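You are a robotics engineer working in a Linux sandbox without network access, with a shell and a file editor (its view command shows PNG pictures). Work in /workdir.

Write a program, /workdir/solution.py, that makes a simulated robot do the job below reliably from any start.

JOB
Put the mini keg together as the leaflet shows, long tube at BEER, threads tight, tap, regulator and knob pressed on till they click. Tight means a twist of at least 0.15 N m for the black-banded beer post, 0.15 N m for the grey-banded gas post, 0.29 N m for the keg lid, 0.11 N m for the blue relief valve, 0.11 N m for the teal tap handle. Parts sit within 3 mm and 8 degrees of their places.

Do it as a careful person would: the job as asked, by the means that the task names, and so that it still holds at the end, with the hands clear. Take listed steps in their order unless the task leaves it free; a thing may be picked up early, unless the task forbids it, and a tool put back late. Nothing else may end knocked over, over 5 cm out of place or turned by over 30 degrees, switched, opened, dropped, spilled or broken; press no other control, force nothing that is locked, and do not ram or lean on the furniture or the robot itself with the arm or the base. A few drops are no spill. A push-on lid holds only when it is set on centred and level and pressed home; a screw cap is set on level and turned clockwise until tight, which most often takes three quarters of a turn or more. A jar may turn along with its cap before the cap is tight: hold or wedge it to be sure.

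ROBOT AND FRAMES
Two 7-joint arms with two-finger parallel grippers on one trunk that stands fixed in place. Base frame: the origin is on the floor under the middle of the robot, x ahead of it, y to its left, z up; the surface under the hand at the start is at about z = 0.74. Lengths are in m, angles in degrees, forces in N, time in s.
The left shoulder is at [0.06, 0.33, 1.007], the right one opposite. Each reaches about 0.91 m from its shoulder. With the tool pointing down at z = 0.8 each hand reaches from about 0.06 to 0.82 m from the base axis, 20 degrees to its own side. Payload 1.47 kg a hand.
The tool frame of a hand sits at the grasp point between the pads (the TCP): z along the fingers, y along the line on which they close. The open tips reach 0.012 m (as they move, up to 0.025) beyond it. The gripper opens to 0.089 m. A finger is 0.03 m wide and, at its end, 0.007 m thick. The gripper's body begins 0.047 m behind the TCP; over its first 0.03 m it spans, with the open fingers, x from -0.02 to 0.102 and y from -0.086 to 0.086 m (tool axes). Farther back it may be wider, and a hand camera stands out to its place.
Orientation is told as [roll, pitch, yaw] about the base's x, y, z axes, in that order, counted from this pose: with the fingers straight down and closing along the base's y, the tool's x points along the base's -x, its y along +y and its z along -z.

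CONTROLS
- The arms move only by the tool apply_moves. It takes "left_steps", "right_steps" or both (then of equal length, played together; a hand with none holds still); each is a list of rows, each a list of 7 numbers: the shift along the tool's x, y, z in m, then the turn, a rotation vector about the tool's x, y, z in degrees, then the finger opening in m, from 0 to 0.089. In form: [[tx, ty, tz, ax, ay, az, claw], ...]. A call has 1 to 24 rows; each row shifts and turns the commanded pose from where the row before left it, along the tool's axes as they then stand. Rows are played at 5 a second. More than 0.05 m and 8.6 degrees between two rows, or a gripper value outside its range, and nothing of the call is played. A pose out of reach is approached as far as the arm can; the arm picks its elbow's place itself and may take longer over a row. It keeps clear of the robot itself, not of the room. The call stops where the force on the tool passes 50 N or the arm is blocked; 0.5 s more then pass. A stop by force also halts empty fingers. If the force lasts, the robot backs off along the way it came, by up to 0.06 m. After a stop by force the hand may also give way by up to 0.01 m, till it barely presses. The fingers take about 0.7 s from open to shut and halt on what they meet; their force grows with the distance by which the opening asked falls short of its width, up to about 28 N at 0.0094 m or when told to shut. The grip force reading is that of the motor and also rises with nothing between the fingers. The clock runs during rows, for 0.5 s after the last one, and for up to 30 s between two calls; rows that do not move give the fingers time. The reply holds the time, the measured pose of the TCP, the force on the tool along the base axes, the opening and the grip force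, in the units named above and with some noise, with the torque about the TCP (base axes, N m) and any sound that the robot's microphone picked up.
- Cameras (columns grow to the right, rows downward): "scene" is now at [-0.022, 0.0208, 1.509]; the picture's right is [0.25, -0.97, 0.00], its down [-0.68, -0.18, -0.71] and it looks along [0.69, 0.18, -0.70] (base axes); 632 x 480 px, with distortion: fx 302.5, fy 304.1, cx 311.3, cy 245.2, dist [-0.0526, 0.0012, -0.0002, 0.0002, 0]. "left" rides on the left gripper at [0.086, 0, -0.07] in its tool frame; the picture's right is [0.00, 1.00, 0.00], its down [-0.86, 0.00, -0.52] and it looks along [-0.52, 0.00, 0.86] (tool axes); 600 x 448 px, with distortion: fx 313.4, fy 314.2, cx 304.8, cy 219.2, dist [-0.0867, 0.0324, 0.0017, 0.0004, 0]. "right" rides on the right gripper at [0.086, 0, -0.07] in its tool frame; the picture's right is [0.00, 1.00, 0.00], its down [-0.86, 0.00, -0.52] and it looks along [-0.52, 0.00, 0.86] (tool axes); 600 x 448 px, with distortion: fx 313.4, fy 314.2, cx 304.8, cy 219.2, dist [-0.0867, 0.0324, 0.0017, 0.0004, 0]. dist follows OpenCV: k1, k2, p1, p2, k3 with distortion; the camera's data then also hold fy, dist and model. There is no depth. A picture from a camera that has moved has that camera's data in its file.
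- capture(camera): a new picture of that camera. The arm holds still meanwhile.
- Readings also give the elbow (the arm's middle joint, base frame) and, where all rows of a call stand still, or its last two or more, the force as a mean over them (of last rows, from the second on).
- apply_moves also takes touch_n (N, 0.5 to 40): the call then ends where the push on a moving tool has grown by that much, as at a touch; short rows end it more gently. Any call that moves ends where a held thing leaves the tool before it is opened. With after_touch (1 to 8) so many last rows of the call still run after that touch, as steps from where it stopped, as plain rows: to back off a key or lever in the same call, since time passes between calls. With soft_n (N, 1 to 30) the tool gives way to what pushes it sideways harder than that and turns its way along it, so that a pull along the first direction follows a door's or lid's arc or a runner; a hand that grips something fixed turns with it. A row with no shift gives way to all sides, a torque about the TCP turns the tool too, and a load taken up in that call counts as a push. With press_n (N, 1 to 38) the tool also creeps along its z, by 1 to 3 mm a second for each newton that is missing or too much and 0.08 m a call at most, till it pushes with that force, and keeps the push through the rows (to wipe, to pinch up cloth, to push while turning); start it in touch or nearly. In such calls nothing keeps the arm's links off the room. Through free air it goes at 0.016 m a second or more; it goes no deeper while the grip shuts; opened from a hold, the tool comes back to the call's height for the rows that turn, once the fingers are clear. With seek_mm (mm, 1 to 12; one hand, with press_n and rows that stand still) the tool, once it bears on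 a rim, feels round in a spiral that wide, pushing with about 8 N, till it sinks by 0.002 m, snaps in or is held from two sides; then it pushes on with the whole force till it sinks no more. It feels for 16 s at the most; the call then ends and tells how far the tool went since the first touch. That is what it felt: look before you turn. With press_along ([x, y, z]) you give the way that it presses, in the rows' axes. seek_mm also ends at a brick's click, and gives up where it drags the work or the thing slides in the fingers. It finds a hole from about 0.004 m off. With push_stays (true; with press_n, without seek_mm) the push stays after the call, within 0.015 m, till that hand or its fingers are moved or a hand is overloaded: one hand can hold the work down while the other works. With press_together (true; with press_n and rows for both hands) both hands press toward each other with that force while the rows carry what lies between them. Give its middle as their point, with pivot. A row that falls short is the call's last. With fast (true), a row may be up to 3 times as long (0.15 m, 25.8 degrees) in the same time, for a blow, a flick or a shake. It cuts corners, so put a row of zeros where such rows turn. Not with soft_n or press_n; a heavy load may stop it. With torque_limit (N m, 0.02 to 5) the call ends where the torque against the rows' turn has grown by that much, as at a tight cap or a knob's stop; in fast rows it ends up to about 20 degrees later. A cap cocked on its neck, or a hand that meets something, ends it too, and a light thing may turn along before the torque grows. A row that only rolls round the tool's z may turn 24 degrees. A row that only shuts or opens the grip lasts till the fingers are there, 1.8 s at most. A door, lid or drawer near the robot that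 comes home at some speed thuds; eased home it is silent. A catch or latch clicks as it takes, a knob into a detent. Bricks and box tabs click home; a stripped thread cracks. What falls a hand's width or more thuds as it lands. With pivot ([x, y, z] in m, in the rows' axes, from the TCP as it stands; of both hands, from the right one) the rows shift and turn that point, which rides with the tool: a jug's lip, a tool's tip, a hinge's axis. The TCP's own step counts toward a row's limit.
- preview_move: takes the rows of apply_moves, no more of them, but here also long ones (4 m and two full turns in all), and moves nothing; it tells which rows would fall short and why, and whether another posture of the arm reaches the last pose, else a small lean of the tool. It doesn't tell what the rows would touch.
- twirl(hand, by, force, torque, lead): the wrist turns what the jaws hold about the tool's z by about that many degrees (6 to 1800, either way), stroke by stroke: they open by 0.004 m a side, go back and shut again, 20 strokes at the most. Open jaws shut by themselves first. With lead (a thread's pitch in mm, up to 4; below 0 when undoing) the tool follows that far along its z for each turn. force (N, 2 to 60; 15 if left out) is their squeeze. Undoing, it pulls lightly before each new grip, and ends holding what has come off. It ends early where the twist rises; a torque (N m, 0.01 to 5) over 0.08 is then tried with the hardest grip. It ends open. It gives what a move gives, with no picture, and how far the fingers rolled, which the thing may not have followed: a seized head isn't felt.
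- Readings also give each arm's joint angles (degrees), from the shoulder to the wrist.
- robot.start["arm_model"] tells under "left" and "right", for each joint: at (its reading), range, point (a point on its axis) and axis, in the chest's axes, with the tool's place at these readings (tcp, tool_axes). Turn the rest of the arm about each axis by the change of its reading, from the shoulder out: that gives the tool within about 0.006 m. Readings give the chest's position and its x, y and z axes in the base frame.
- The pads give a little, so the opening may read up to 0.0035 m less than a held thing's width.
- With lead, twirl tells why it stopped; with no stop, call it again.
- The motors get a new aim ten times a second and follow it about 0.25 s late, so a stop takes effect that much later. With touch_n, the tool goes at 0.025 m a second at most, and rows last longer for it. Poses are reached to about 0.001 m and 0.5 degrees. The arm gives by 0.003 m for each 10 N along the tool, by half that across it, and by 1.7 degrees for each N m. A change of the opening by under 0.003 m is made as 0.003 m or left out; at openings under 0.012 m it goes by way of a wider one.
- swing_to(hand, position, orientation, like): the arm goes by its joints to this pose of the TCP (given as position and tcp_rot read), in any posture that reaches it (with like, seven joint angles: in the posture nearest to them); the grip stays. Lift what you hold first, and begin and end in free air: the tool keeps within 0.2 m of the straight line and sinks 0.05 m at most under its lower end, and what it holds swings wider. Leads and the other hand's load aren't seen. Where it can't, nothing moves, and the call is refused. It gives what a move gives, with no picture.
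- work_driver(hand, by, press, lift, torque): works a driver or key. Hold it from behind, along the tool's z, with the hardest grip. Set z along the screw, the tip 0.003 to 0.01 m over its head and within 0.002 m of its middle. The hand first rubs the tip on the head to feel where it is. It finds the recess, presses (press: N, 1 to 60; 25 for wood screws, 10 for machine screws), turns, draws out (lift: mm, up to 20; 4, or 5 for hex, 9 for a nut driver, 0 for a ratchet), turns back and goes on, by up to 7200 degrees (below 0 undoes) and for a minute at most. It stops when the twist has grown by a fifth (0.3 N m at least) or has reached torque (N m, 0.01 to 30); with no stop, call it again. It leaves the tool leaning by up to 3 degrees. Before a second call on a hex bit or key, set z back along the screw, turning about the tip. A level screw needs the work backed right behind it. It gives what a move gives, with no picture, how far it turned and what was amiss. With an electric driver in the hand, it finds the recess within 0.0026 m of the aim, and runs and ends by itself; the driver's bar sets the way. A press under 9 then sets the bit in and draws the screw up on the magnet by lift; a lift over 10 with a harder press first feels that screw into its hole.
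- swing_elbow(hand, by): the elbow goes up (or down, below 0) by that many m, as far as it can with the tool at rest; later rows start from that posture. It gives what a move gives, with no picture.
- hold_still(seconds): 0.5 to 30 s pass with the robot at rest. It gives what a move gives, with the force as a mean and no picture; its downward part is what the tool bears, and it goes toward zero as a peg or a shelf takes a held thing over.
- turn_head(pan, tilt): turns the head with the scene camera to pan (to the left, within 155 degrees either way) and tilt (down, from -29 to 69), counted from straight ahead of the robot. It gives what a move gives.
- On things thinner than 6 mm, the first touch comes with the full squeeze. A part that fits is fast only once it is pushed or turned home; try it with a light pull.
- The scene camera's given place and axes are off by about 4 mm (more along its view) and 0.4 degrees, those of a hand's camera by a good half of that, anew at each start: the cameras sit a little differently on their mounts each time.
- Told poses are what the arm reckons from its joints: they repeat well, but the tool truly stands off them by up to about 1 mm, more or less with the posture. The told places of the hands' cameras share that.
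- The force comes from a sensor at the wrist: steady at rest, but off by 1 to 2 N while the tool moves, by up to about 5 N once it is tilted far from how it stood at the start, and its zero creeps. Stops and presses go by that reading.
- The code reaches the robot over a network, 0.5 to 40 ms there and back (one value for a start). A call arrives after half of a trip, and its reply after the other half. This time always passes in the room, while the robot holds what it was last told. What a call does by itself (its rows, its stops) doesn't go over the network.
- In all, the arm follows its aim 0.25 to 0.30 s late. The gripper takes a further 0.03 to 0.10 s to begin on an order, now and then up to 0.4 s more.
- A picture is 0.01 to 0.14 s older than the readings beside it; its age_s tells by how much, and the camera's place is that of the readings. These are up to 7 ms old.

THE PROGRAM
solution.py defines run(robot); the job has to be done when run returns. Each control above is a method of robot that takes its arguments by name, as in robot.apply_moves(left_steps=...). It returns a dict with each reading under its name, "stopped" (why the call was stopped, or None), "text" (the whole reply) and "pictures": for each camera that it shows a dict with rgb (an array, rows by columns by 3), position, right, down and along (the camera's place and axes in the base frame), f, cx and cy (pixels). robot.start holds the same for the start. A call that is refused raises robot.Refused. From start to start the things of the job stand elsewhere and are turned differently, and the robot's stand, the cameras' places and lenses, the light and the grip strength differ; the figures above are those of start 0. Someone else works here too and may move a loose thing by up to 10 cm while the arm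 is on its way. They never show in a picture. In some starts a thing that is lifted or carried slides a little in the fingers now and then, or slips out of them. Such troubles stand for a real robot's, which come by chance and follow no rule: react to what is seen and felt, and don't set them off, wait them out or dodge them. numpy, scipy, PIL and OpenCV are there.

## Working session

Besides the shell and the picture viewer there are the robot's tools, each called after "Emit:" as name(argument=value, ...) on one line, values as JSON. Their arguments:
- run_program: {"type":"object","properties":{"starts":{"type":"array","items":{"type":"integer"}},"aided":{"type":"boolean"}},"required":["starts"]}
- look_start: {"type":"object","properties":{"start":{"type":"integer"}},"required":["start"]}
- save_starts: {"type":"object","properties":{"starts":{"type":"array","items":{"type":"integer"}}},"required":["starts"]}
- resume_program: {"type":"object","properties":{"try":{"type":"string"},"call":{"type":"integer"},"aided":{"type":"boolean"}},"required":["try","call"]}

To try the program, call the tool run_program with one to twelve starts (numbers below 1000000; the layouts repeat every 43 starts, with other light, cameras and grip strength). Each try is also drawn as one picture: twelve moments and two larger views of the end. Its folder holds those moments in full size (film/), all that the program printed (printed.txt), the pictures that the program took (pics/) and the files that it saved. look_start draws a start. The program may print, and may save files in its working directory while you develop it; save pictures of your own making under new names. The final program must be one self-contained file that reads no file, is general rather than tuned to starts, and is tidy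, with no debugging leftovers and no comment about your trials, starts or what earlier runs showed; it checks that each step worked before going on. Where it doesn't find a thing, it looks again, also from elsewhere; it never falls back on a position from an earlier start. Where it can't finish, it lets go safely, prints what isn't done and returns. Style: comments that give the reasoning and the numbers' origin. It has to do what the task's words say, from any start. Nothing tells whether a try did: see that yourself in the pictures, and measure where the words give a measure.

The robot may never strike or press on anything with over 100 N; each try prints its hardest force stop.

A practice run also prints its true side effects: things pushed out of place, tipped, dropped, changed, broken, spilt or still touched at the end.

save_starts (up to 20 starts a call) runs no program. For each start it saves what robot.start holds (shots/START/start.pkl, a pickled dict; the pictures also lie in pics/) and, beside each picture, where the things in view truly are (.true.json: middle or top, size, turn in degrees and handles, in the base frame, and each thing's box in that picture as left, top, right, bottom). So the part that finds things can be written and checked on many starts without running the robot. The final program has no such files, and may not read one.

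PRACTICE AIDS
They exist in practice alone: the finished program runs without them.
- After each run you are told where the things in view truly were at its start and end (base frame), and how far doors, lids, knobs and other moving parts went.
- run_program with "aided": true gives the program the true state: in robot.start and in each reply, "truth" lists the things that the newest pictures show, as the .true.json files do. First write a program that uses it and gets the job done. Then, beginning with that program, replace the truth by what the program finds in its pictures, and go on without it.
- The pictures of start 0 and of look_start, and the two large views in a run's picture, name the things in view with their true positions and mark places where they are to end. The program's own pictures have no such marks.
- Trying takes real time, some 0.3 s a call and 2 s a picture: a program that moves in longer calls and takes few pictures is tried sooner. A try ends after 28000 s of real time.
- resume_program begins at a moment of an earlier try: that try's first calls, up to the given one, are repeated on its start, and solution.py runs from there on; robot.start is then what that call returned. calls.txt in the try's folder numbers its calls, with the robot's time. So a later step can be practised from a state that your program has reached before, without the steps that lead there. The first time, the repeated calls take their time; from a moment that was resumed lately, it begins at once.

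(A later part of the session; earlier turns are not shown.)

```bash
cd /workdir && wc -l src/*.py && cat tmp/build.sh && cat src/e_arm.py
```

```text
    68 src/a_head.py
   142 src/b1_shape.py
   137 src/b2_steps.py
   163 src/b3_hand.py
   149 src/c_view.py
   412 src/d_fit.py
   232 src/e_arm.py
   301 src/f_plan.py
   613 src/g_job.py
   162 src/z_dev.py
  2379 total
#!/bin/sh
# usage: build.sh final | dev [True|False]
cd /workdir
if [ "$1" = final ]; then cat src/[a-y]*.py > solution.py; else (cat src/[a-z]*.py; echo "CHEAT=${2:-False}"; [ -n "$3" ] && cat $3) > solution.py; fi
python3 -c "import ast;ast.parse(open('solution.py').read())" && wc -l solution.py


# ---------------------------------------------------------------------------------------------- the arms

class Arm:
    """One arm with its camera."""

    def __init__(self, robot, side):
        self.robot, self.side, self.sign = robot, side, 1 if side == "left" else -1
        self.shoulder = np.array([0.06, 0.33 * self.sign, 1.007])
        self.home = np.array([0.34, 0.58 * self.sign, 1.1, 30.0 * self.sign, 0])  # out of the way
        self.reply = robot.start
        self.aim = self.position, self.axes  # the commanded pose, which the rows build on
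        self.claw = min(self.gap, 0.089)
        self.mount, self.cast = np.zeros(6), np.zeros(2)  # how its camera sits and tints
        self.held = None  # the part in the fingers, in the tool frame
        self.parked = False
        self.clicked = False
        self.misses = np.zeros((0, 5))  # poses at which something went wrong

    def reading(self, name):
        return np.array(self.reply[f"{self.side}_{name}"], float)

    @property
    def gap(self):
        return float(self.reading("finger_gap"))

    @property
    def position(self):
        return self.reading("position")

    @property
    def axes(self):
        return Rotation.from_euler("xyz", self.reading("tcp_rot"), degrees=True).as_matrix() * [-1, 1, -1]

    @property
    def pose(self):
        """The commanded pose. Its heading is not wrapped: it counts the turns of the last joint."""
        position, axes = self.aim
        rough = self.azimuth(position) + self.sign * self.reading("joint angles")[6]
        heading = rough + wrap(bearing(axes[:, 1]) + 90 - rough)
        return np.array([*position, heading, np.degrees(np.arctan2(axes[2, 0], -axes[2, 2]))])

    @property
    def load(self):
        """The held part in the base frame."""
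        return self.held.moved(self.axes, self.position)

    def grips(self, width):
        """Whether the fingers stand at that width, or on anything. The pads give, and a hexagon is
        4 mm wider over its corners."""
        return self.gap > 0.003 if width is None else abs(self.gap - width) < min(0.005, 0.3 * width)

    def missed(self, pose, why):
        """Notes a pose, so that others are preferred from now on, and gives the mishap."""
        self.misses = np.vstack([self.misses, pose])
        return Mishap(why)

    def azimuth(self, points):
        return bearing(points[..., :3] - self.shoulder)

    def stretch(self, poses):
        """How far shoulder and wrist are apart. The wrist lies 0.247 behind the TCP and 0.076 beside its axis."""
        fingers = axes_of(poses)[..., 2]
        span = poses[..., :3] - 0.247 * fingers - self.shoulder
        along = (span * fingers).sum(-1)
        return np.hypot(np.linalg.norm(span - along[..., None] * fingers, axis=-1) - 0.076, along)

    def wrist(self, poses):
        """The bend of the wrist and the turn of the last joint with the elbow up. Upper arm and forearm are
        0.298 and 0.351 long, and the forearm's axis dips by 12.7 degrees more than its line."""
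        axes = axes_of(poses)
        fingers, forearm = axes[..., 2], poses[..., :3] - self.shoulder
        for _ in range(4):
            outward = unit(forearm - fingers * (forearm * fingers).sum(-1, keepdims=True))
            span = poses[..., :3] - 0.247 * fingers - 0.076 * outward - self.shoulder
            length = np.linalg.norm(span, axis=-1)
            corner = np.arccos(np.clip((length ** 2 + 0.351 ** 2 - 0.298 ** 2) / (2 * 0.351 * length), -1, 1))
            rise = np.degrees(np.arcsin(span[..., 2] / length) - corner)
            forearm = tool_axes(bearing(span), 90 - 12.7 + rise)[..., 2]
        bend = np.degrees(np.arccos(np.clip((forearm * fingers).sum(-1), -1, 1)))
        return bend, np.degrees(np.arctan2((forearm * axes[..., 1]).sum(-1), (forearm * axes[..., 0]).sum(-1)))

    def supple(self, poses):
        """Whether the wrist gets to each pose with some room: the last joint has 175 degrees either way, and
        a wrist that comes out straight may bend on to the wrong side."""
        bend, turn = self.wrist(poses)
        return (bend > 14) & (abs(turn) < WRIST)

    def crossing(self, poses):
        """How far the wrist is over on the other side, or too close before the trunk; there the elbow folds over."""
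        wrist = poses[..., :3] - 0.247 * axes_of(poses)[..., 2]
        across = -self.sign * wrist[..., 1]
        return np.maximum(across - 0.1, np.minimum(0.32 - wrist[..., 0], across + 0.25))

    def within_reach(self, poses):
        """Draws poses that lie too far out toward the shoulder."""
        poses = poses.copy()
        for _ in range(8):
            excess = np.maximum(self.stretch(poses) - REACH, 0)
            poses[..., :3] -= level(self.azimuth(poses)) * excess[..., None]
        return poses

    def points(self, poses, gap, extra=()):
        """The hand, further points of the tool frame, and the underside of the forearm at each pose."""
        axes = axes_of(poses)
        hand = poses[:, None, :3] + np.vstack([hand_points(round(gap, 3)), *extra]) @ axes.transpose(0, 2, 1)
        fingers = axes[:, :, 2]
        back = self.shoulder - poses[:, :3] + 0.247 * fingers
        wrist = self.shoulder - back + 0.076 * unit(back - fingers * (back * fingers).sum(1, keepdims=True))
        # The forearm is 45 mm in radius; the elbow lies at least 60 mm over the middle of the line to the shoulder.
        spine = wrist[:, None] + (self.shoulder + 0.12 * UP - wrist)[:, None] * np.linspace(0, 0.5, 8)[:, None]
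        across = unit(np.cross(back, UP))[:, None]
        underside = [spine + 0.045 * (across * np.sin(a) - UP * np.cos(a)) for a in (-1.4, -0.7, 0, 0.7, 1.4)]
        return np.hstack([hand, *underside])

    def call(self, control, aim=None, free=False, **arguments):
        """The aim is reckoned from the rows, since under load the arm stands off it; a stop puts it where the
        tool is. In free air the arm rests within 0.5 mm of it, and it is drawn a third of the way to the reading."""
        try:
            self.reply = getattr(self.robot, control)(**arguments)
        except self.robot.Refused as refusal:
            raise Mishap(f"{control} was refused: {refusal}")
        self.aim, stopped = (self.position, self.axes), self.reply["stopped"]
        self.clicked |= any(sound in self.reply["text"].partition("heard:")[2] for sound in ("snap", "click"))
        if aim and not stopped:
            shift, turn = self.position - aim[0], Rotation.from_matrix(aim[1].T @ self.axes).as_rotvec()
            if not free:
                self.aim = aim
            elif np.linalg.norm(shift) < 0.002 and np.linalg.norm(turn) < 0.025:
                self.aim = aim[0] + shift / 3, aim[1] @ Rotation.from_rotvec(turn / 3).as_matrix()
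        if self.held and "left the tool" in (stopped or ""):
            kind, self.held = self.held.kind, None
            raise Mishap(f"the {kind} slipped out")
        return stopped

    def play(self, poses, claws=None, **options):
        """Goes through the poses; returns why it was stopped, or None."""
        return self.send([(pose[:3], axes_of(pose)) for pose in poses], claws, **options)

    def send(self, frames, claws=None, **options):
        self.parked = False
        claws = np.broadcast_to(self.claw if claws is None else claws, len(frames)).clip(0, 0.089)
        for first in range(0, len(frames), 24):
            rows, (position, axes) = [], self.aim
            for (there, turned), self.claw in zip(frames[first:first + 24], claws[first:]):
                turn = Rotation.from_matrix(axes.T @ turned).as_rotvec(degrees=True)
                rows.append(np.round([*axes.T @ (there - position), *turn, self.claw], 6).tolist())
                position, axes = there, turned
            stopped = self.call("apply_moves", (position, axes), **{f"{self.side}_steps": rows}, **options)
            if stopped:
                return stopped
        return None

    def stay(self, rows=2, claw=None, **options):
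        """Rows that stand still: to work the fingers, to press, or to read a mean force."""
        return self.send([self.aim] * rows, claw, **options)

    def line(self, goal, stride=0.03, turn=7.0, settle=0, **options):
        """Moves straight to the pose."""
        return self.play(between(self.pose, goal, stride, turn) + [goal] * settle, **options)

    def lower(self, depth, force, stride=0.002):
        """Goes straight down until it touches something with that force; tells whether it did."""
        return self.line(shifted(self.pose, -depth * UP), stride, touch_n=force) is not None

    def press(self, force, **options):
        """Presses straight down and lets up again."""
        self.stay(1 if options else 8, press_n=force, press_along=(self.axes.T @ -UP).tolist(), **options)
        # The arm gives by 0.3 mm a newton along the tool and by half that across it, so the aim lies farther on.
        load = self.axes.T @ self.reading("contact_force")
        self.aim = self.position - self.axes @ (load * [0.15, 0.15, 0.3]) * MM, self.axes
        self.send([(self.position, self.axes)] * 2)
        if self.reading("contact_force")[2] > 6:
            self.line(shifted(self.pose, self.reading("contact_force")[2] * 0.3 * MM * UP), settle=1)

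    def pull(self):
        """Tells by a light pull whether the part in the fingers is fast; if it is not, it ends lifted by 10 mm."""
        down, height = self.pose, self.position[2]
        stopped = self.line(shifted(down, 0.01 * UP), 1.25 * MM, touch_n=5)
        fast = stopped is not None and self.position[2] < height + 0.004
        if fast:
            self.line(np.append(at_height(down, min(height, self.position[2])), down[3:]))
        return fast

    def twist(self, point):
        """The torque on the hand about the upright through that point, against a clockwise turn."""
        return (self.reading("wrist_torque") + np.cross(self.position - point, self.reading("contact_force")))[2]

    def sort_joints(self):
        """The elbow wanders as the arm works, which uses up the wrist's range, and a wrist that has
        come out straight may have bent on to the wrong side. Both are put right only high up, since
        the forearm swings about meanwhile."""
        joints = self.reading("joint angles")
        if joints[5] < 0:
            self.line(self.within_reach(shifted(self.pose, (1.17 - self.position[2]) * UP)), free=True)
            rotation = Rotation.from_matrix(axes_of(self.home) * [-1, 1, -1]).as_euler("xyz", degrees=True)
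            with suppress(Mishap):
                self.call("swing_to", hand=self.side, position=[*self.home[:2], 1.17], orientation=rotation.tolist(),
                          like=[-42, -10, 0, 90, 0, 100, 0])
        elif 40 < abs(joints[2]) < 90 and self.position[2] > 0.96:
            self.call("swing_elbow", hand=self.side, by=0.3)

    def look(self):
        """A picture from the hand, with the fingers left out of all matching."""
        self.reply = {**self.reply, **self.robot.capture(camera=self.side)}
        view = View(self.reply["pictures"][self.side], self.mount, (self.position, self.axes), self.cast)
        for box in finger_boxes(self.gap):
            view.hide(self.position + corners(box + np.array([[-MM], [MM]])) @ self.axes.T)
        return view

    def viewpoint(self, target, heading, tilt, height):
        """A pose with the camera at that height over the target, which then shows above the finger tips."""
        axes = tool_axes(heading, tilt)
        sight = axes @ unit(np.array([-0.34, 0, 1]))
        return self.within_reach(np.array([*target + sight * height / sight[2] - axes @ CAMERA, heading, tilt], float))


def between(start, goal, stride, turn):
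    """Poses in even steps from just after the start to the goal."""
    change = goal - start
    count = int(np.ceil(max(np.linalg.norm(change[:3]) / stride, np.hypot(*change[3:]) / turn, 1)))
    return [start + change * share for share in np.arange(1, count + 1) / count]


def through(corners, stride, turn):
    """Poses along the corners, with a pause at each, so that it is not cut."""
    path = []
    for here, there in zip(corners, corners[1:]):
        if abs(there - here).max() > 0.002:
            path += between(here, there, stride, turn) + [there]
    return np.array(path + corners[-1:])
```

```bash
cd /workdir && cat src/f_plan.py
```

```text
# ---------------------------------------------------------------------------------------------- planning

# How far from where it stood the keg may be slid. At 5 cm it would be out of place, and tightening can add 7 mm.
LEEWAYS = (0.026, 0.038)
Move = namedtuple("Move", "cost arm hold piece pick goal place")


class Room:
    """What stands on the table, and the choice of grips and poses among it."""

    def __init__(self, arms):
        self.arms = arms
        self.keg, self.leaflet = Keg(), Leaflet()
        self.loose = []  # the parts that are not on the keg yet
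        self.doubts = set()  # sightings of parts that could then not be fetched
        self.fixtures = []
        self.stand = []
        self.keg_home = None

    def fence(self):
        """Keeps the hands away from what belongs to the bench: the flat valve rest to the
        right of the keg, and the neighbouring kits and their cards, half a metre to each side."""
        self.keg_home = self.keg.site(MIDDLE, TABLE)
        x, y = self.keg_home[:2]
        self.fixtures = [[x - 0.03, y - 0.27, x - 0.03, y - 0.27, 0.025, TABLE + 0.01]]
        for side, card in ((-1, 0.53), (1, 0.61)):
            self.fixtures += [[x - 0.3, y + side * 0.68, x + 0.4, y + side * 0.68, 0.1, 0.95],
                              [x + 0.27, y + side * card, x + 0.27, y + side * 0.9, 0.1, 1.0]]

    def table(self):
        """Spots all over the free table and the stand, 4 mm apart. The table's front edge is 0.24 before the keg."""
        spots = self.keg_home + mesh(np.arange(-0.232, 0.3, 0.004), around(0.52, 0.004), [0])
        spots = spots[(clearance(spots[:, None] + 0.02 * UP, [*self.keg.columns(), *self.fixtures]) > 0.003)
                      & (self.leaflet.clearance(spots[:, None]) > 0)]
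        return np.vstack([spots, spots[clearance(spots[:, None], self.stand) < 0] + (STAND - TABLE) * UP])

    def likely(self, piece):
        """A weight for a sighting: less for a fallen part, and less toward the neighbouring kits and the leaflet."""
        x, y, _ = piece.middle - self.keg_home
        fallen = 0.6 if piece.kind == "long tube" else 0.9  # any straight edge looks somewhat like that tube
        inside = x < 0.255 and -0.445 < y < 0.495 - piece.shape.radius
        return (1 if abs(piece.lean) < 5 else fallen) * (1 if inside else 0.4)

    def doubted(self, piece):
        """How often such a part was sought in vain before, at about that place and that way round."""
        return sum(other is not piece and other.kind == piece.kind and other.axis @ piece.axis > 0.7
                   and apart(other.middle, piece.middle) < 0.01 + piece.shape.height / 2 for other in self.doubts)

    def posts(self):
        return [piece for piece in self.loose if piece.shape is POST]

    def name_posts(self):
        """The two differ only in their bands: the paler one is the gas post."""
        posts = sorted(self.posts(), key=lambda post: post.pallor)
        lone_pale = len(posts) == 1 and posts[0].pallor >= 0
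        for post, kind in zip(posts, ["gas post"] if lone_pale else ["beer post", "gas post"]):
            post.kind = kind

    def note_stand(self):
        """The stand shows by what is in it: the long tube at one end, a poppet at the other."""
        feet = np.array([piece.foot for piece in self.loose if TABLE + 0.005 < piece.foot[2] and piece.upright])
        if len(feet) > 1 and not self.stand:
            spans = apart(feet[:, None], feet)
            a, b = feet[list(np.unravel_index(spans.argmax(), spans.shape))]
            if 0.08 < spans.max() < 0.16:
                reach = unit(at_height(b - a, 0)) * (0.152 - spans.max())
                self.stand = [[*(a - reach)[:2], *(b + reach)[:2], 0.034, STAND]]

    def clearance(self, points, without=None, keg=True):
        """For each set of points, the least distance to anything on the table but that part."""
        parts = [column for piece in self.loose if piece is not without for column in piece.columns()]
        columns = parts + (list(self.keg.columns()) if keg else []) + self.fixtures + self.stand
        return np.minimum(clearance(points, columns), self.leaflet.clearance(points))

    def costs(self, arm, poses, hold, rise, without=None):
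        """How awkward each pose is for working on the held part there; infinite where it can't be done."""
        stretch = np.maximum(arm.stretch(poses), arm.stretch(shifted(poses, rise * UP)))
        missed = (abs(wrap(poses[:, None] - arm.misses)) < [0.03, 0.03, 0.12, 25, 8]).all(2).sum(1)
        able = np.flatnonzero(arm.supple(poses) & (stretch <= REACH) & (arm.crossing(poses) < 0.09)
                              & (TILTS[0] < poses[:, 4]) & (poses[:, 4] < TILTS[1]))
        costs = np.full(len(poses), np.inf)
        if len(able):
            sight = CAMERA + (hold.piece.middle - CAMERA) * np.linspace(0, 0.6, 6)[:, None]
            backed = [hand_points(round(hold.opening, 3)) - [0, 0, hold.retreat]] if hold.retreat else []
            points = arm.points(poses[able], hold.opening, [sight, *backed])
            room = np.where(points[..., 2].min(1) > TABLE, self.clearance(points, without), 0)
            bend, turn = arm.wrist(poses[able])
            costs[able] = (np.where(room > 0.5 * MM, 3 * (1 - room.clip(0, 0.02) / 0.02) ** 2, np.inf)
                           + (turn / 170) ** 4 + (30 - bend).clip(0) / 10 + 15 * (stretch[able] - 0.6).clip(0)
                           + 15 * (0.33 - stretch[able]).clip(0) + 15 * arm.crossing(poses[able]).clip(0)
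                           + 6 * missed[able])
        return costs

    def best_pose(self, arm, hold, goal, rise, without=None, prefer=None):
        """The cost of the hand's best pose for the held part being where the goal is, and that pose."""
        poses = hold.choices(goal)
        costs = self.costs(arm, poses, hold, rise, without)
        if prefer == "room to turn":  # a screw's first stroke follows at once, clockwise
            free = np.isfinite(costs) & (wrap(poses[:, 3] - arm.azimuth(poses)) > 15 - WRIST)
            run = np.cumprod([np.roll(free, shift) for shift in range(24)], axis=0).sum(0)
            costs = costs + 2 * (1 - run / 24) ** 2
        elif prefer is not None:
            costs = costs + abs(wrap(poses[:, 3] - prefer)) / 300
        return costs.min(), poses[costs.argmin()]

    def handling(self, piece, grip, shift=None):
        """The cost, arm, hold and pose to work on something with a nearly upright hand. One that is
        to be shifted is taken with the fingers closing along the shift: so they keep it from tipping."""
        options = []
        for arm in self.arms:
            for hold in (Hold(piece.kind, tilt, grip) for tilt in (0, 5, 10, 20)):
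                if shift is None:
                    poses = hold.choices(piece)
                else:
                    poses = hold.poses(piece.foot, bearing(shift) + np.array([-90, 90]))
                costs = self.costs(arm, poses, hold, hold.rise)
                if shift is not None:
                    costs[arm.stretch(shifted(poses, shift + hold.rise * UP)) > REACH] = np.inf
                options.append((costs.min() + hold.tilt / 4 + 0.5 * arm.parked, arm, hold, poses[costs.argmin()]))
        return min(options, key=lambda option: option[0])

    def holds(self, piece):
        """The ways to take the part, the plainest first, each with its cost."""
        kind, nosed = piece.kind, piece.nose is not None
        if piece.lying:  # standing it up takes a quarter turn of the hand, so it starts from far to one side
            lean, roll = piece.attitude
            tilts = [] if kind not in LYING else [0] if lean > 110 else [0, -30, 60, -35, 65, 30, -25, 55]
            for tilt, way in mesh(tilts, [1, -1]):
                width, lowest = GRIPS[kind] if abs(np.sin(np.radians(roll))) > 0.7 else LYING[kind]
                # From the side of its foot, the pads' low corner has to reach on to a slender part's wide end.
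                lowest += 19 * (way * tilt > 0 and kind in TOPPLERS)
                turn = way * 90 + roll if nosed else None
                yield 1 + abs(tilt) / 60, Hold(kind, tilt, (width, lowest), turn, way * lean)
        elif not piece.upright:
            for tilt in (60, -30):
                yield 2, Hold(kind, tilt, (GRIPS[kind][0], 2), lean=180)
        else:
            for tilt in (0, 5, -5, 10, -10, 15, 20, -20, 25, 30, -30, 35, 40, 45, 50, 55):
                for turn in (0, 180) if nosed else (None,) if kind != "gasket" or abs(tilt) <= 10 else ():
                    # A tilted pad misses the gasket's low wall.
                    yield abs(tilt) / (2 if kind == "gasket" else 15), Hold(kind, tilt, None, turn)
            # With the spout or gauge in the way of the fingers, the pin on top can be taken from any side.
            for tilt in (0, 10, -10, 20, 30, 40, 50) if nosed else ():
                for turn in np.arange(0, 360, 15.0):
                    yield 3 + abs(tilt) / 15, Hold(kind, tilt, PINS[kind], turn)

    def goal(self, step, hold):
        """The part as it rests on its place; one that falls into it, as far down as the fingers can go with it."""
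        return self.keg.part(step, step.rest if step.fixing else max(step.rest, step.entry + 1.5 * MM - hold.lowest))

    def clutches(self, piece):
        """The rough ways to take a fallen part or the gasket."""
        shares = (0.5, 0.12, 0.88) if piece.kind == "long tube" else (0.5,)
        skews = [75, 90, 105, 255, 270, 285] if piece.shape.ring and piece.lying else np.arange(0, 360, 15.0)
        tilts = [0, -15, 15, 30, 45, 60] if piece.shape.ring or not piece.upright else []
        for tilt, skew, share in mesh(tilts, skews, shares):
            clutch = Clutch(piece, tilt, skew, share)
            if clutch.opening < 0.085:  # askew, the part is more likely to spring from the pads
                yield 6 + abs(tilt) / 30 + abs(np.sin(np.radians(2 * skew))), clutch

    def grips(self, piece, holds=None):
        """The holds and arms that get at the part where it is, cheapest first, each with the least a move costs."""
        grips = [(cost + self.best_pose(arm, hold, piece, hold.rise, piece)[0] + 0.3 * arm.parked, arm, hold)
                 for cost, hold in holds or self.holds(piece) for arm in self.arms]
        return sorted((grip for grip in grips if np.isfinite(grip[0])), key=lambda grip: grip[0])

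    def access(self, piece):
        """The least cost of getting at a part."""
        grips = self.grips(piece) or self.grips(piece, self.clutches(piece))
        return grips[0][0] if grips else np.inf

    def move(self, piece, grips, target):
        """The best of these grips to take the part to a target, its step or a stop on the table, or None."""
        best = None
        for cost, arm, hold in grips:
            if best and cost >= best.cost:
                continue
            goal, rise, prefer = target, 0.04, None
            if isinstance(target, Step):
                goal, prefer = self.goal(target, hold), "room to turn" if target.fixing == "screw" else None
                rise = max(target.entry + 0.015 - goal.foot[2], hold.clear)
            elif goal.lying and abs(goal.lean - piece.lean) > 20:
                # The fingers reach lower than it does; it falls the last few millimetres.
                goal = goal.moved(np.eye(3), (0.018 if piece.kind in TOPPLERS and piece.lean > 90 else 0.009) * UP)
            placing, place = self.best_pose(arm, hold, goal, rise, piece, prefer)
            if cost + placing < (best.cost if best else np.inf):
                best = Move(cost + placing, arm, hold, piece, None, goal if isinstance(target, Step) else target, place)
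        if best:
            _, pick = self.best_pose(best.arm, best.hold, piece, best.hold.rise, piece, best.place[3])
            best = best._replace(pick=pick)
        return best

    def free_spots(self, piece):
        """Places on the table's near half, roomiest first, where a part can be put down."""
        spots = self.keg_home + mesh(np.arange(-0.17, 0.03, 0.02), around(0.3, 0.02), [0])
        room = self.clearance(spots[:, None] + 0.015 * UP, piece) - 0.1 * abs(spots[:, 1])
        room[apart(spots, piece.foot) < 0.05 * piece.upright] = -1
        found = []
        while len(found) < 5 and room.max() > piece.shape.radius:
            found.append(spots[room.argmax()])
            room[apart(spots, found[-1]) < 0.08] = -1
        return found

    def stops(self, piece, attitude):
        """The part as it could be put down on its way, in that attitude."""
        for spot in self.free_spots(piece):
            headings = np.arange(0, 360, 45.0) if piece.kind in NOSES or attitude[0] % 180 else [0]
            for stop in (Piece.at(piece.kind, np.append(spot, heading), attitude) for heading in headings):
                if self.clearance(stop.points()[None], piece)[0] > 0.004:
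                    yield stop

    def plan(self, piece, step):
        """The next move for a part, or None. One that could not be taken as it was seen may lean
        on something; so the rough way is tried in turn."""
        if self.doubted(piece) % 2 or piece.shape.ring and piece.foot[2] > STAND:
            return self.rough_plan(piece, step) or self.neat_plan(piece, step)
        return self.neat_plan(piece, step) or self.rough_plan(piece, step)

    def neat_plan(self, piece, step):
        """The move onto the keg, or else to a stop from where that is easier."""
        grips = self.grips(piece)
        best = self.move(piece, grips, step) if piece.upright or piece.kind in TOPPLERS else None
        if best and best.cost < 9:
            return best
        attitudes = [STANDING] if piece.upright else [piece.laid] if piece.kind in TOPPLERS else [STANDING, piece.laid]
        for attitude in attitudes:
            best = self.detour(piece, grips, attitude, step, best)
            if best:
                break
        return best

    def rough_plan(self, piece, step):
        return self.detour(piece, self.grips(piece, self.clutches(piece))[:12], piece.attitude, step)

    def detour(self, piece, grips, attitude, step, best=None):
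        """The move to the stop from which the part goes on most easily, unless the best one so far is better."""
        firsts = filter(None, (self.move(piece, grips, stop) for stop in self.stops(piece, attitude)))
        for first in sorted(firsts, key=lambda move: move.cost)[:None if attitude[0] else 12]:
            stop = first.goal
            onward = step if stop.upright or piece.kind in TOPPLERS else Piece.at(stop.kind, stop.place, STANDING)
            second = self.move(stop, self.grips(stop), onward)
            total = first.cost + 3 + (second.cost if second else 20)
            if total < (best.cost if best else np.inf) and (second or not piece.upright):
                best = first._replace(cost=total)
                if second and second.cost < 5:
                    break
        return best

    def room_for(self, piece):
        """The slide of the keg, within its leeway and over free table, after which a hand gets at the
        part best; with the arm, hold and pose that take the keg by its neck or lid. None if none helps."""
        start, best, least = self.keg.place, None, self.access(piece) + 3
        neck = Piece("lid", self.keg.site(MIDDLE, DECK))
        width = 2 * self.keg.tops[MIDDLE][0].radius if self.keg.tops[MIDDLE][0] is NECK else 2 * neck.shape.radius
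        outline = self.keg.site(MIDDLE, TABLE + 0.005) + 0.102 * level(np.arange(0, 360, 5.0))
        gap = min(self.clearance(outline[None], keg=False)[0], 0.004)
        for leeway, way in mesh(LEEWAYS, np.arange(0, 360, 30.0)):
            shift = at_height(self.keg_home + leeway * level(way) - start, 0)
            swept = outline + shift * np.linspace(0.2, 1, 5)[:, None, None]
            if np.linalg.norm(shift) > 0.008 and self.clearance(swept, keg=False).min() >= gap:
                cost, *handling = self.handling(neck, (width / MM, 8), shift)
                self.keg.place = start + shift
                cost = cost / 4 + 150 * leeway + self.access(piece)
                self.keg.place = start
                if cost < least:
                    best, least = (shift, *handling), cost
        return best

    def clearing(self, piece):
        """The move that takes a neighbour out of a part's way, or None."""
        loose = self.loose
        for other in sorted(loose, key=lambda other: apart(other.middle, piece.middle))[1:4]:
            self.loose = [one for one in loose if one is not other]
            helps, self.loose = np.isfinite(self.access(piece)), loose
            if helps and other.place[2] < TABLE + 0.005:
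                grips, stops = self.grips(other), self.stops(other, other.attitude)
                moves = list(filter(None, (self.move(other, grips, stop) for stop in stops)))
                if moves:
                    return min(moves, key=lambda move: move.cost)
        return None

    def swing(self, arm, hold, foot, through=None):
        """The widest range of headings, highest first, over which the hand can turn the part on its axis."""
        headings = arm.azimuth(foot) + around(160, 10)
        free = np.isfinite(self.costs(arm, hold.poses(foot, headings), hold, hold.clear))
        edges = np.flatnonzero(np.diff([0, *free, 0])).reshape(-1, 2)
        ranges = [(headings[end - 1], headings[first]) for first, end in edges]
        if through is not None:
            ranges = [(high, low) for high, low in ranges if low - 10 <= through <= high + 10] or [(through, through)]
        return max(ranges, key=lambda pair: pair[0] - pair[1], default=(0, 0))

    def turner(self, kind, foot, arm=None, hold=None):
        """The arm and hold that turn a part on the keg in the fewest strokes; the present ones if nearly as good."""
        def cost(pair):
            high, low = self.swing(*pair, foot)
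            changes = (pair[0] is not arm) + (pair[1] is not hold)
            return 360 / max(high - low - 40, 1) + abs(pair[1].tilt) / 4 + 0.6 * changes
        fresh = [(other, Hold(kind, tilt)) for other in self.arms for tilt in (0, 5, 10, 15, 20)]
        return min(fresh + ([(arm, hold)] if hold else []), key=cost)
```

```bash
cd /workdir && sed -n 1,330p src/g_job.py
```

```text
# ---------------------------------------------------------------------------------------------- the work

# Where the camera looks, ahead of the keg and to the arm's side of it: first, and if a part is missing then.
SWEEPS = [((0.15, 0.13), (0.13, 0.34), (-0.01, 0.34), (-0.04, 0.1)),
          ((0.22, 0.02), (0.2, 0.25), (0.03, 0.46), (-0.13, 0.2))]
# Offsets at which a tube's or poppet's tip tries its hole, which takes it from about 1 mm off.
PECKS = np.vstack([np.zeros(3), 1.4 * MM * level(np.arange(0, 360, 60.0)), 2.7 * MM * level(np.arange(0, 360, 30.0))])


class Job:
    def __init__(self, robot):
        self.robot = robot
        self.arms = [Arm(robot, "right"), Arm(robot, "left")]
        self.room = Room(self.arms)
        self.keg = self.room.keg
        self.steps = list(STEPS)  # those still to do
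        self.move = None  # the latest one in which a part was taken
        self.offered = None  # the part that is due, once it has been lowered onto its place

    def run(self):
        self.insist(self.first_look)
        while self.steps:
            self.do(self.steps[0])
            self.keg.add(self.steps.pop(0))
            self.room.loose = [piece for piece in self.room.loose if piece.kind in (step.kind for step in self.steps)]
        for arm in self.arms:
            self.insist(self.park, arm)

    def give_up(self, why):
        with suppress(Mishap):
            self.let_go()
            for arm in self.arms:
                self.park(arm)
        left = [step.kind for step in self.steps] or ["moving the hands clear"]
        print(f"Not finished ({why}); left to do: {', '.join(left)}")

    def insist(self, action, *arguments):
        """Gives a move or a look that is cut short two more tries."""
        for _ in range(2):
            try:
                return action(*arguments)
            except Mishap as mishap:
                print(mishap)
                self.let_go()
        return action(*arguments)

    def do(self, step):
        """Works at a step until it has felt right and the part is seen on its place."""
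        seated = self.offered = None
        for arm in self.arms:
            arm.clicked = False
        for _ in range(10):
            try:
                firm = self.finish(step, seated) if seated else self.mount(step)
            except Mishap as mishap:
                print(f"{step.kind}: {mishap}")
                self.let_go()
                firm = False
            again, seated = seated is not None, self.insist(self.inspect, step)
            if firm and seated and (seated.foot[2] < step.home + 0.004 or again and step.fixing):
                return
            if not seated or again and not firm:
                self.insist(self.survey)
                if step.kind not in self.missing() and not (firm and self.doubtful(step)):
                    seated = None
                elif firm:  # it is nowhere else, so it is where it was felt
                    return
        raise Mishap("too many tries")

    def doubtful(self, step):
        return all(piece.faint for piece in self.room.loose if piece.kind == step.kind)

    # ------------------------------------------------------------------ getting about

    def fly(self, arm, goal, claw=0.0):
        """Goes up, across at the lowest height that leaves 25 mm to everything, and down. Where the wrist
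        would not follow on the straight way, the hand crosses nearly upright. The fingers take their new
        opening once they are up."""
        arm.sort_joints()
        start, goal = arm.pose, goal.copy()
        goal[3] = arm.azimuth(goal) + wrap(goal[3] - arm.azimuth(goal))
        load, most = [arm.held.points()] if arm.held else [], -1
        pending = list(self.offered.columns()) if self.offered and not arm.held else []
        for height in max(start[2], goal[2]) + np.arange(0, 0.45, 0.015):
            corners = [shifted(pose, (height - pose[2]) * UP) for pose in (start, goal)]
            if not arm.supple(arm.within_reach(through(corners, 0.02, 4))).all():
                corners[1:1] = [np.append(pose[:4], np.clip(pose[4], -8, 8)) for pose in corners]
            points = arm.points(arm.within_reach(through(corners, 0.02, 8)), max(arm.gap, claw), load)
            room = min(*self.room.clearance(points), *clearance(points, pending), points[..., 2].min() - TABLE)
            if room > most:
                most, best = room, corners
            if room > 0.025 or height > 1.25:
                break
        path = arm.within_reach(through([start, *best, goal], *((0.04, 8.0) if arm.held else (0.07, 18.0))))
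        claws = np.where(np.maximum.accumulate(path[:, 2]) < best[0][2] - 0.003, arm.claw, claw)
        if arm.play(path, claws, fast=not arm.held, free=True):
            raise arm.missed(goal, "the arm was stopped on its way")
        if np.linalg.norm(arm.position - path[-1, :3]) > 0.005 or abs(arm.pose - path[-1])[3:].max() > 3:
            arm.call("swing_elbow", hand=arm.side, by=0.3)
            arm.line(path[-1], settle=2, free=True, touch_n=10)
            if np.linalg.norm(arm.position - path[-1, :3]) > 0.005:
                raise arm.missed(goal, "the arm fell short")

    def working_arm(self):
        return min(self.arms, key=lambda arm: arm.parked)

    def park(self, arm):
        if not arm.parked:
            self.fly(arm, arm.home)
            arm.parked = True

    def travel(self, arm, goal, claw=0.0):
        for other in self.arms:
            if other is not arm:
                self.park(other)
        self.fly(arm, goal, claw)

    def rise(self, arm, height):
        """Goes straight up, as far as the arm reaches."""
        goal = shifted(arm.pose, height * UP)
        while arm.stretch(goal) > REACH + 0.005 and goal[2] > arm.position[2] + 0.01:
            goal[2] -= 0.005
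        arm.line(goal, stride=0.02, free=True)

    def let_go(self):
        """Puts a carried part back where it came from, and opens and lifts the hands."""
        for arm in self.arms:
            if arm.held:
                with suppress(Mishap):
                    self.put_back(self.move)
            if arm.held:  # it cannot be carried there, so it is set down on whatever is under it
                with suppress(Mishap):
                    arm.lower(arm.position[2] - TABLE, 4, 0.01)
                arm.held = None
            if not arm.parked:
                arm.stay(1, claw=max(arm.claw, arm.gap + 0.012))
                self.rise(arm, 0.04)

    # ------------------------------------------------------------------ looking round

    def find_keg(self):
        """Spots the keg with the head, well enough to bring a hand's camera over it."""
        for arm in self.arms:
            self.park(arm)
        for pan, tilt in ((0, 50), (20, 42), (-20, 42)):
            self.robot.turn_head(pan=pan, tilt=tilt)
            if self.keg.spot(View(self.robot.capture(camera="scene")["pictures"]["scene"])):
                return
        raise Mishap("the keg was not seen")

    def first_look(self):
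        """Each hand looks at the keg from three sides, which also tells how its camera sits,
        and over its half of the table."""
        self.find_keg()
        close_ups, views = [], []
        for arm in self.arms:
            target, close = self.keg.site(MIDDLE, DECK + 0.012), []
            for turn, tilt, height in ((-100, 0, 0.2), (100, 0, 0.2), (0, 20, 0.17)):
                self.travel(arm, arm.viewpoint(target, arm.azimuth(target) + turn, tilt, height))
                close.append(arm.look())
            self.keg.fit(close, 0.018, 9)
            wide = self.sweep(arm, SWEEPS[0])
            arm.mount = self.keg.calibrate(close, finger_tip(wide))
            arm.cast = self.keg.cast(close)
            for view in close + wide:
                view.remount(arm.mount)
                view.cast = arm.cast
            close_ups += close
            views += close + wide
        self.keg.learn(close_ups)
        self.room.leaflet.fit(views, self.keg.site(MIDDLE, 0) + [0.22, 0, 0])
        self.room.fence()
        self.take_stock(views)
        if self.missing():
            self.look_over(views, SWEEPS[1])

    def sweep(self, arm, targets):
        """Pictures of the arm's half of the table."""
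        views = []
        for ahead, aside in targets:
            target = self.keg.site(MIDDLE, TABLE) + [ahead, aside * arm.sign, 0]
            self.travel(arm, arm.viewpoint(target, 0.0, 22.0, 0.38))
            views.append(arm.look())
        return views

    def missing(self):
        wanted = [step.kind for step in self.steps]
        for piece in self.room.loose:
            wanted.remove(piece.kind)
        return wanted

    def look_over(self, views, targets):
        """Adds both hands' pictures of the table to the views, and takes stock from them all."""
        for arm in sorted(self.arms, key=lambda arm: arm.parked):
            views += self.sweep(arm, targets)
        self.take_stock(views)

    def survey(self):
        """Looks over the table anew, and from other places too if a part is missing. If the one that is due is not
        seen, or only faintly, or where it was sought in vain, it is also looked for on top of the keg."""
        views, kind, room = [], self.steps[0].kind, self.room
        for targets in SWEEPS:
            self.look_over(views, targets)
            unsure = [piece for piece in room.loose if piece.kind == kind and (piece.faint or room.doubted(piece))]
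            if not self.missing() and not unsure:
                return
        lost = kind in self.missing()
        if not lost and not unsure:
            return
        views.append(self.view_keg(self.working_arm()))
        spots = self.keg.deck(-0.012 if kind == "gasket" else min(SHAPES[kind].radius - 0.002, 0.013))
        attitudes = (STANDING, *FALLEN[kind])
        found = [pair for attitude in attitudes for pair in sightings(views, self.keg, kind, spots, attitude)]
        score, piece = max(found, key=lambda pair: pair[0], default=(0, None))
        to_beat = 0.2 if lost or room.doubted(unsure[0]) else max(0.2, 1.3 * unsure[0].score)
        if score > to_beat and (lost or not room.doubted(piece)):
            piece.score = 0.0  # steel on steel makes every sighting there doubtful
            room.loose = [other for other in room.loose if lost or other is not unsure[0]] + [piece]

    def take_stock(self, views):
        """Finds the parts that are still loose, upright or fallen over."""
        wanted = [step.kind for step in self.steps]
        spots, found, known = self.room.table(), [], self.room.posts()
        taken = occupied(views, self.keg, spots)
        for kind in dict.fromkeys(wanted):
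            standing = spots * [1, 1, 0] + IN_STAND[kind] * UP if kind in IN_STAND else spots
            found += sightings(views, self.keg, kind, standing, STANDING)
            for attitude in FALLEN[kind]:
                found += sightings(views, self.keg, kind, taken, attitude)
        for score, piece in found:
            piece.score = score * self.room.likely(piece)
        plain = [piece for _, piece in found if piece.score > 0.14]
        ranked = [(piece.score / (2 if self.room.doubted(piece) else 1), piece) for piece in plain]
        self.room.loose = share_out(ranked, wanted)
        if "gas post" in wanted:
            for post in self.room.posts():
                before = sum(old.pallor for old in known if apart(old.middle, post.middle) < 0.015)
                post.pallor = before + pallor(views, self.keg, post)
            self.room.name_posts()
        self.room.note_stand()

    def view_keg(self, arm, aslant=False):
        """Looks down on the keg and finds its place anew; with the head first if it is not near where it was."""
        for least in (0.8, 0.6):
            target = self.keg.site(MIDDLE, DECK + 0.03)
            if aslant:
                self.travel(arm, arm.viewpoint(target, arm.azimuth(target) - 140 * arm.sign, -12.0, 0.15))
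            else:
                self.travel(arm, arm.viewpoint(target, 0.0, 20.0, 0.2 + (arm.held.shape.height if arm.held else 0)))
            view = arm.look()
            if arm.held:
                view.hide(arm.load.points())
            if self.keg.follow(view, 0.045, 30, least):
                return view
            self.find_keg()
        raise Mishap("the keg was not found again")

    def inspect(self, step):
        """The part as it is seen on its place on the keg, or None."""
        view = self.view_keg(self.working_arm(), aslant=step.kind == "gasket")
        if step.kind == "gasket":
            return gasket_on(view, self.keg, step)
        return part_on(view, self.keg, step) if self.offered else None

    # ------------------------------------------------------------------ taking and putting down

    def fetch(self, step):
        """Picks the part up, by way of the table if no one grip serves both ends."""
        for _ in range(8):
            pieces = [piece for piece in self.room.loose if piece.kind == step.kind]
            if not pieces:
                raise Mishap("it was not found")
            self.room.doubts.add(pieces[0])  # until it is in the hand
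            move = self.room.plan(pieces[0], step) or self.make_room(pieces[0])
            if move and self.approach(move.arm, move.hold, move.pick, move.piece):
                self.take(move)
                if move.goal.foot[2] > TABLE + 0.031:
                    return move
                self.put_down(move)
                if isinstance(move.hold, Clutch):
                    self.survey()
        raise Mishap("it could not be fetched")

    def make_room(self, piece):
        """Slides the keg away from a part that no hand gets at, or else gives the move that takes a neighbour away."""
        slide = self.room.room_for(piece)
        if not slide:
            move = self.room.clearing(piece)
            if not move:
                raise Mishap("no hand gets at it")
            return move
        shift, arm, hold, pose = slide
        self.travel(arm, shifted(pose, hold.rise * UP), hold.opening)
        self.descend(arm, hold, pose)
        self.grasp(arm, hold.width)
        # The hand takes some 10 N of the keg's weight. It lags behind its aim under that load, which is made up for.
        start, goal = arm.position, arm.position + shift
        arm.line(shifted(arm.pose, 0.006 * UP), 0.002)
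        for _ in range(2):
            arm.line(shifted(arm.pose, at_height(goal - arm.position, 0)), 0.004, settle=1)
            if arm.position[2] > start[2] + 0.006:  # it tips
                break
        self.keg.place = self.keg.place + at_height(arm.position - start, 0)
        arm.line(np.append(at_height(arm.position, start[2]), arm.pose[3:]), 0.002, settle=1)
        self.release(arm, hold)
        self.view_keg(arm)
        return None

    def approach(self, arm, hold, pose, piece):
        """Looks at the part from just over it and lowers the open fingers round it.
        Tells False instead if it stands elsewhere than planned for."""
        self.travel(arm, shifted(pose, hold.rise * UP), hold.opening)
        view = arm.look()
        found = self.confirm(view, piece)
        if not found:
            raise arm.missed(pose, "it is no longer where it was")
        if piece.kind == "gas post" and piece in self.room.loose:
            piece.pallor += pallor([view], self.keg, found)
            self.room.name_posts()
            if piece.kind != "gas post":
                return False
        turned = wrap(found.heading - piece.heading) * (piece.lying or piece.nose is not None)
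        moved = apart(found.middle, piece.middle)
        before, piece.foot, piece.axis, piece.nose = piece.attitude, found.foot, found.axis, found.nose
        if moved > 0.005 or abs(turned) > 10 or not np.allclose(found.attitude, before, atol=10):
            return False
        pose = hold.poses(piece.foot, np.array([arm.pose[3] + turned]), hold.tilt - pose[4])[0]
        # The fingers may come to rest on a rim or a neighbour and still reach a lying part's middle.
```

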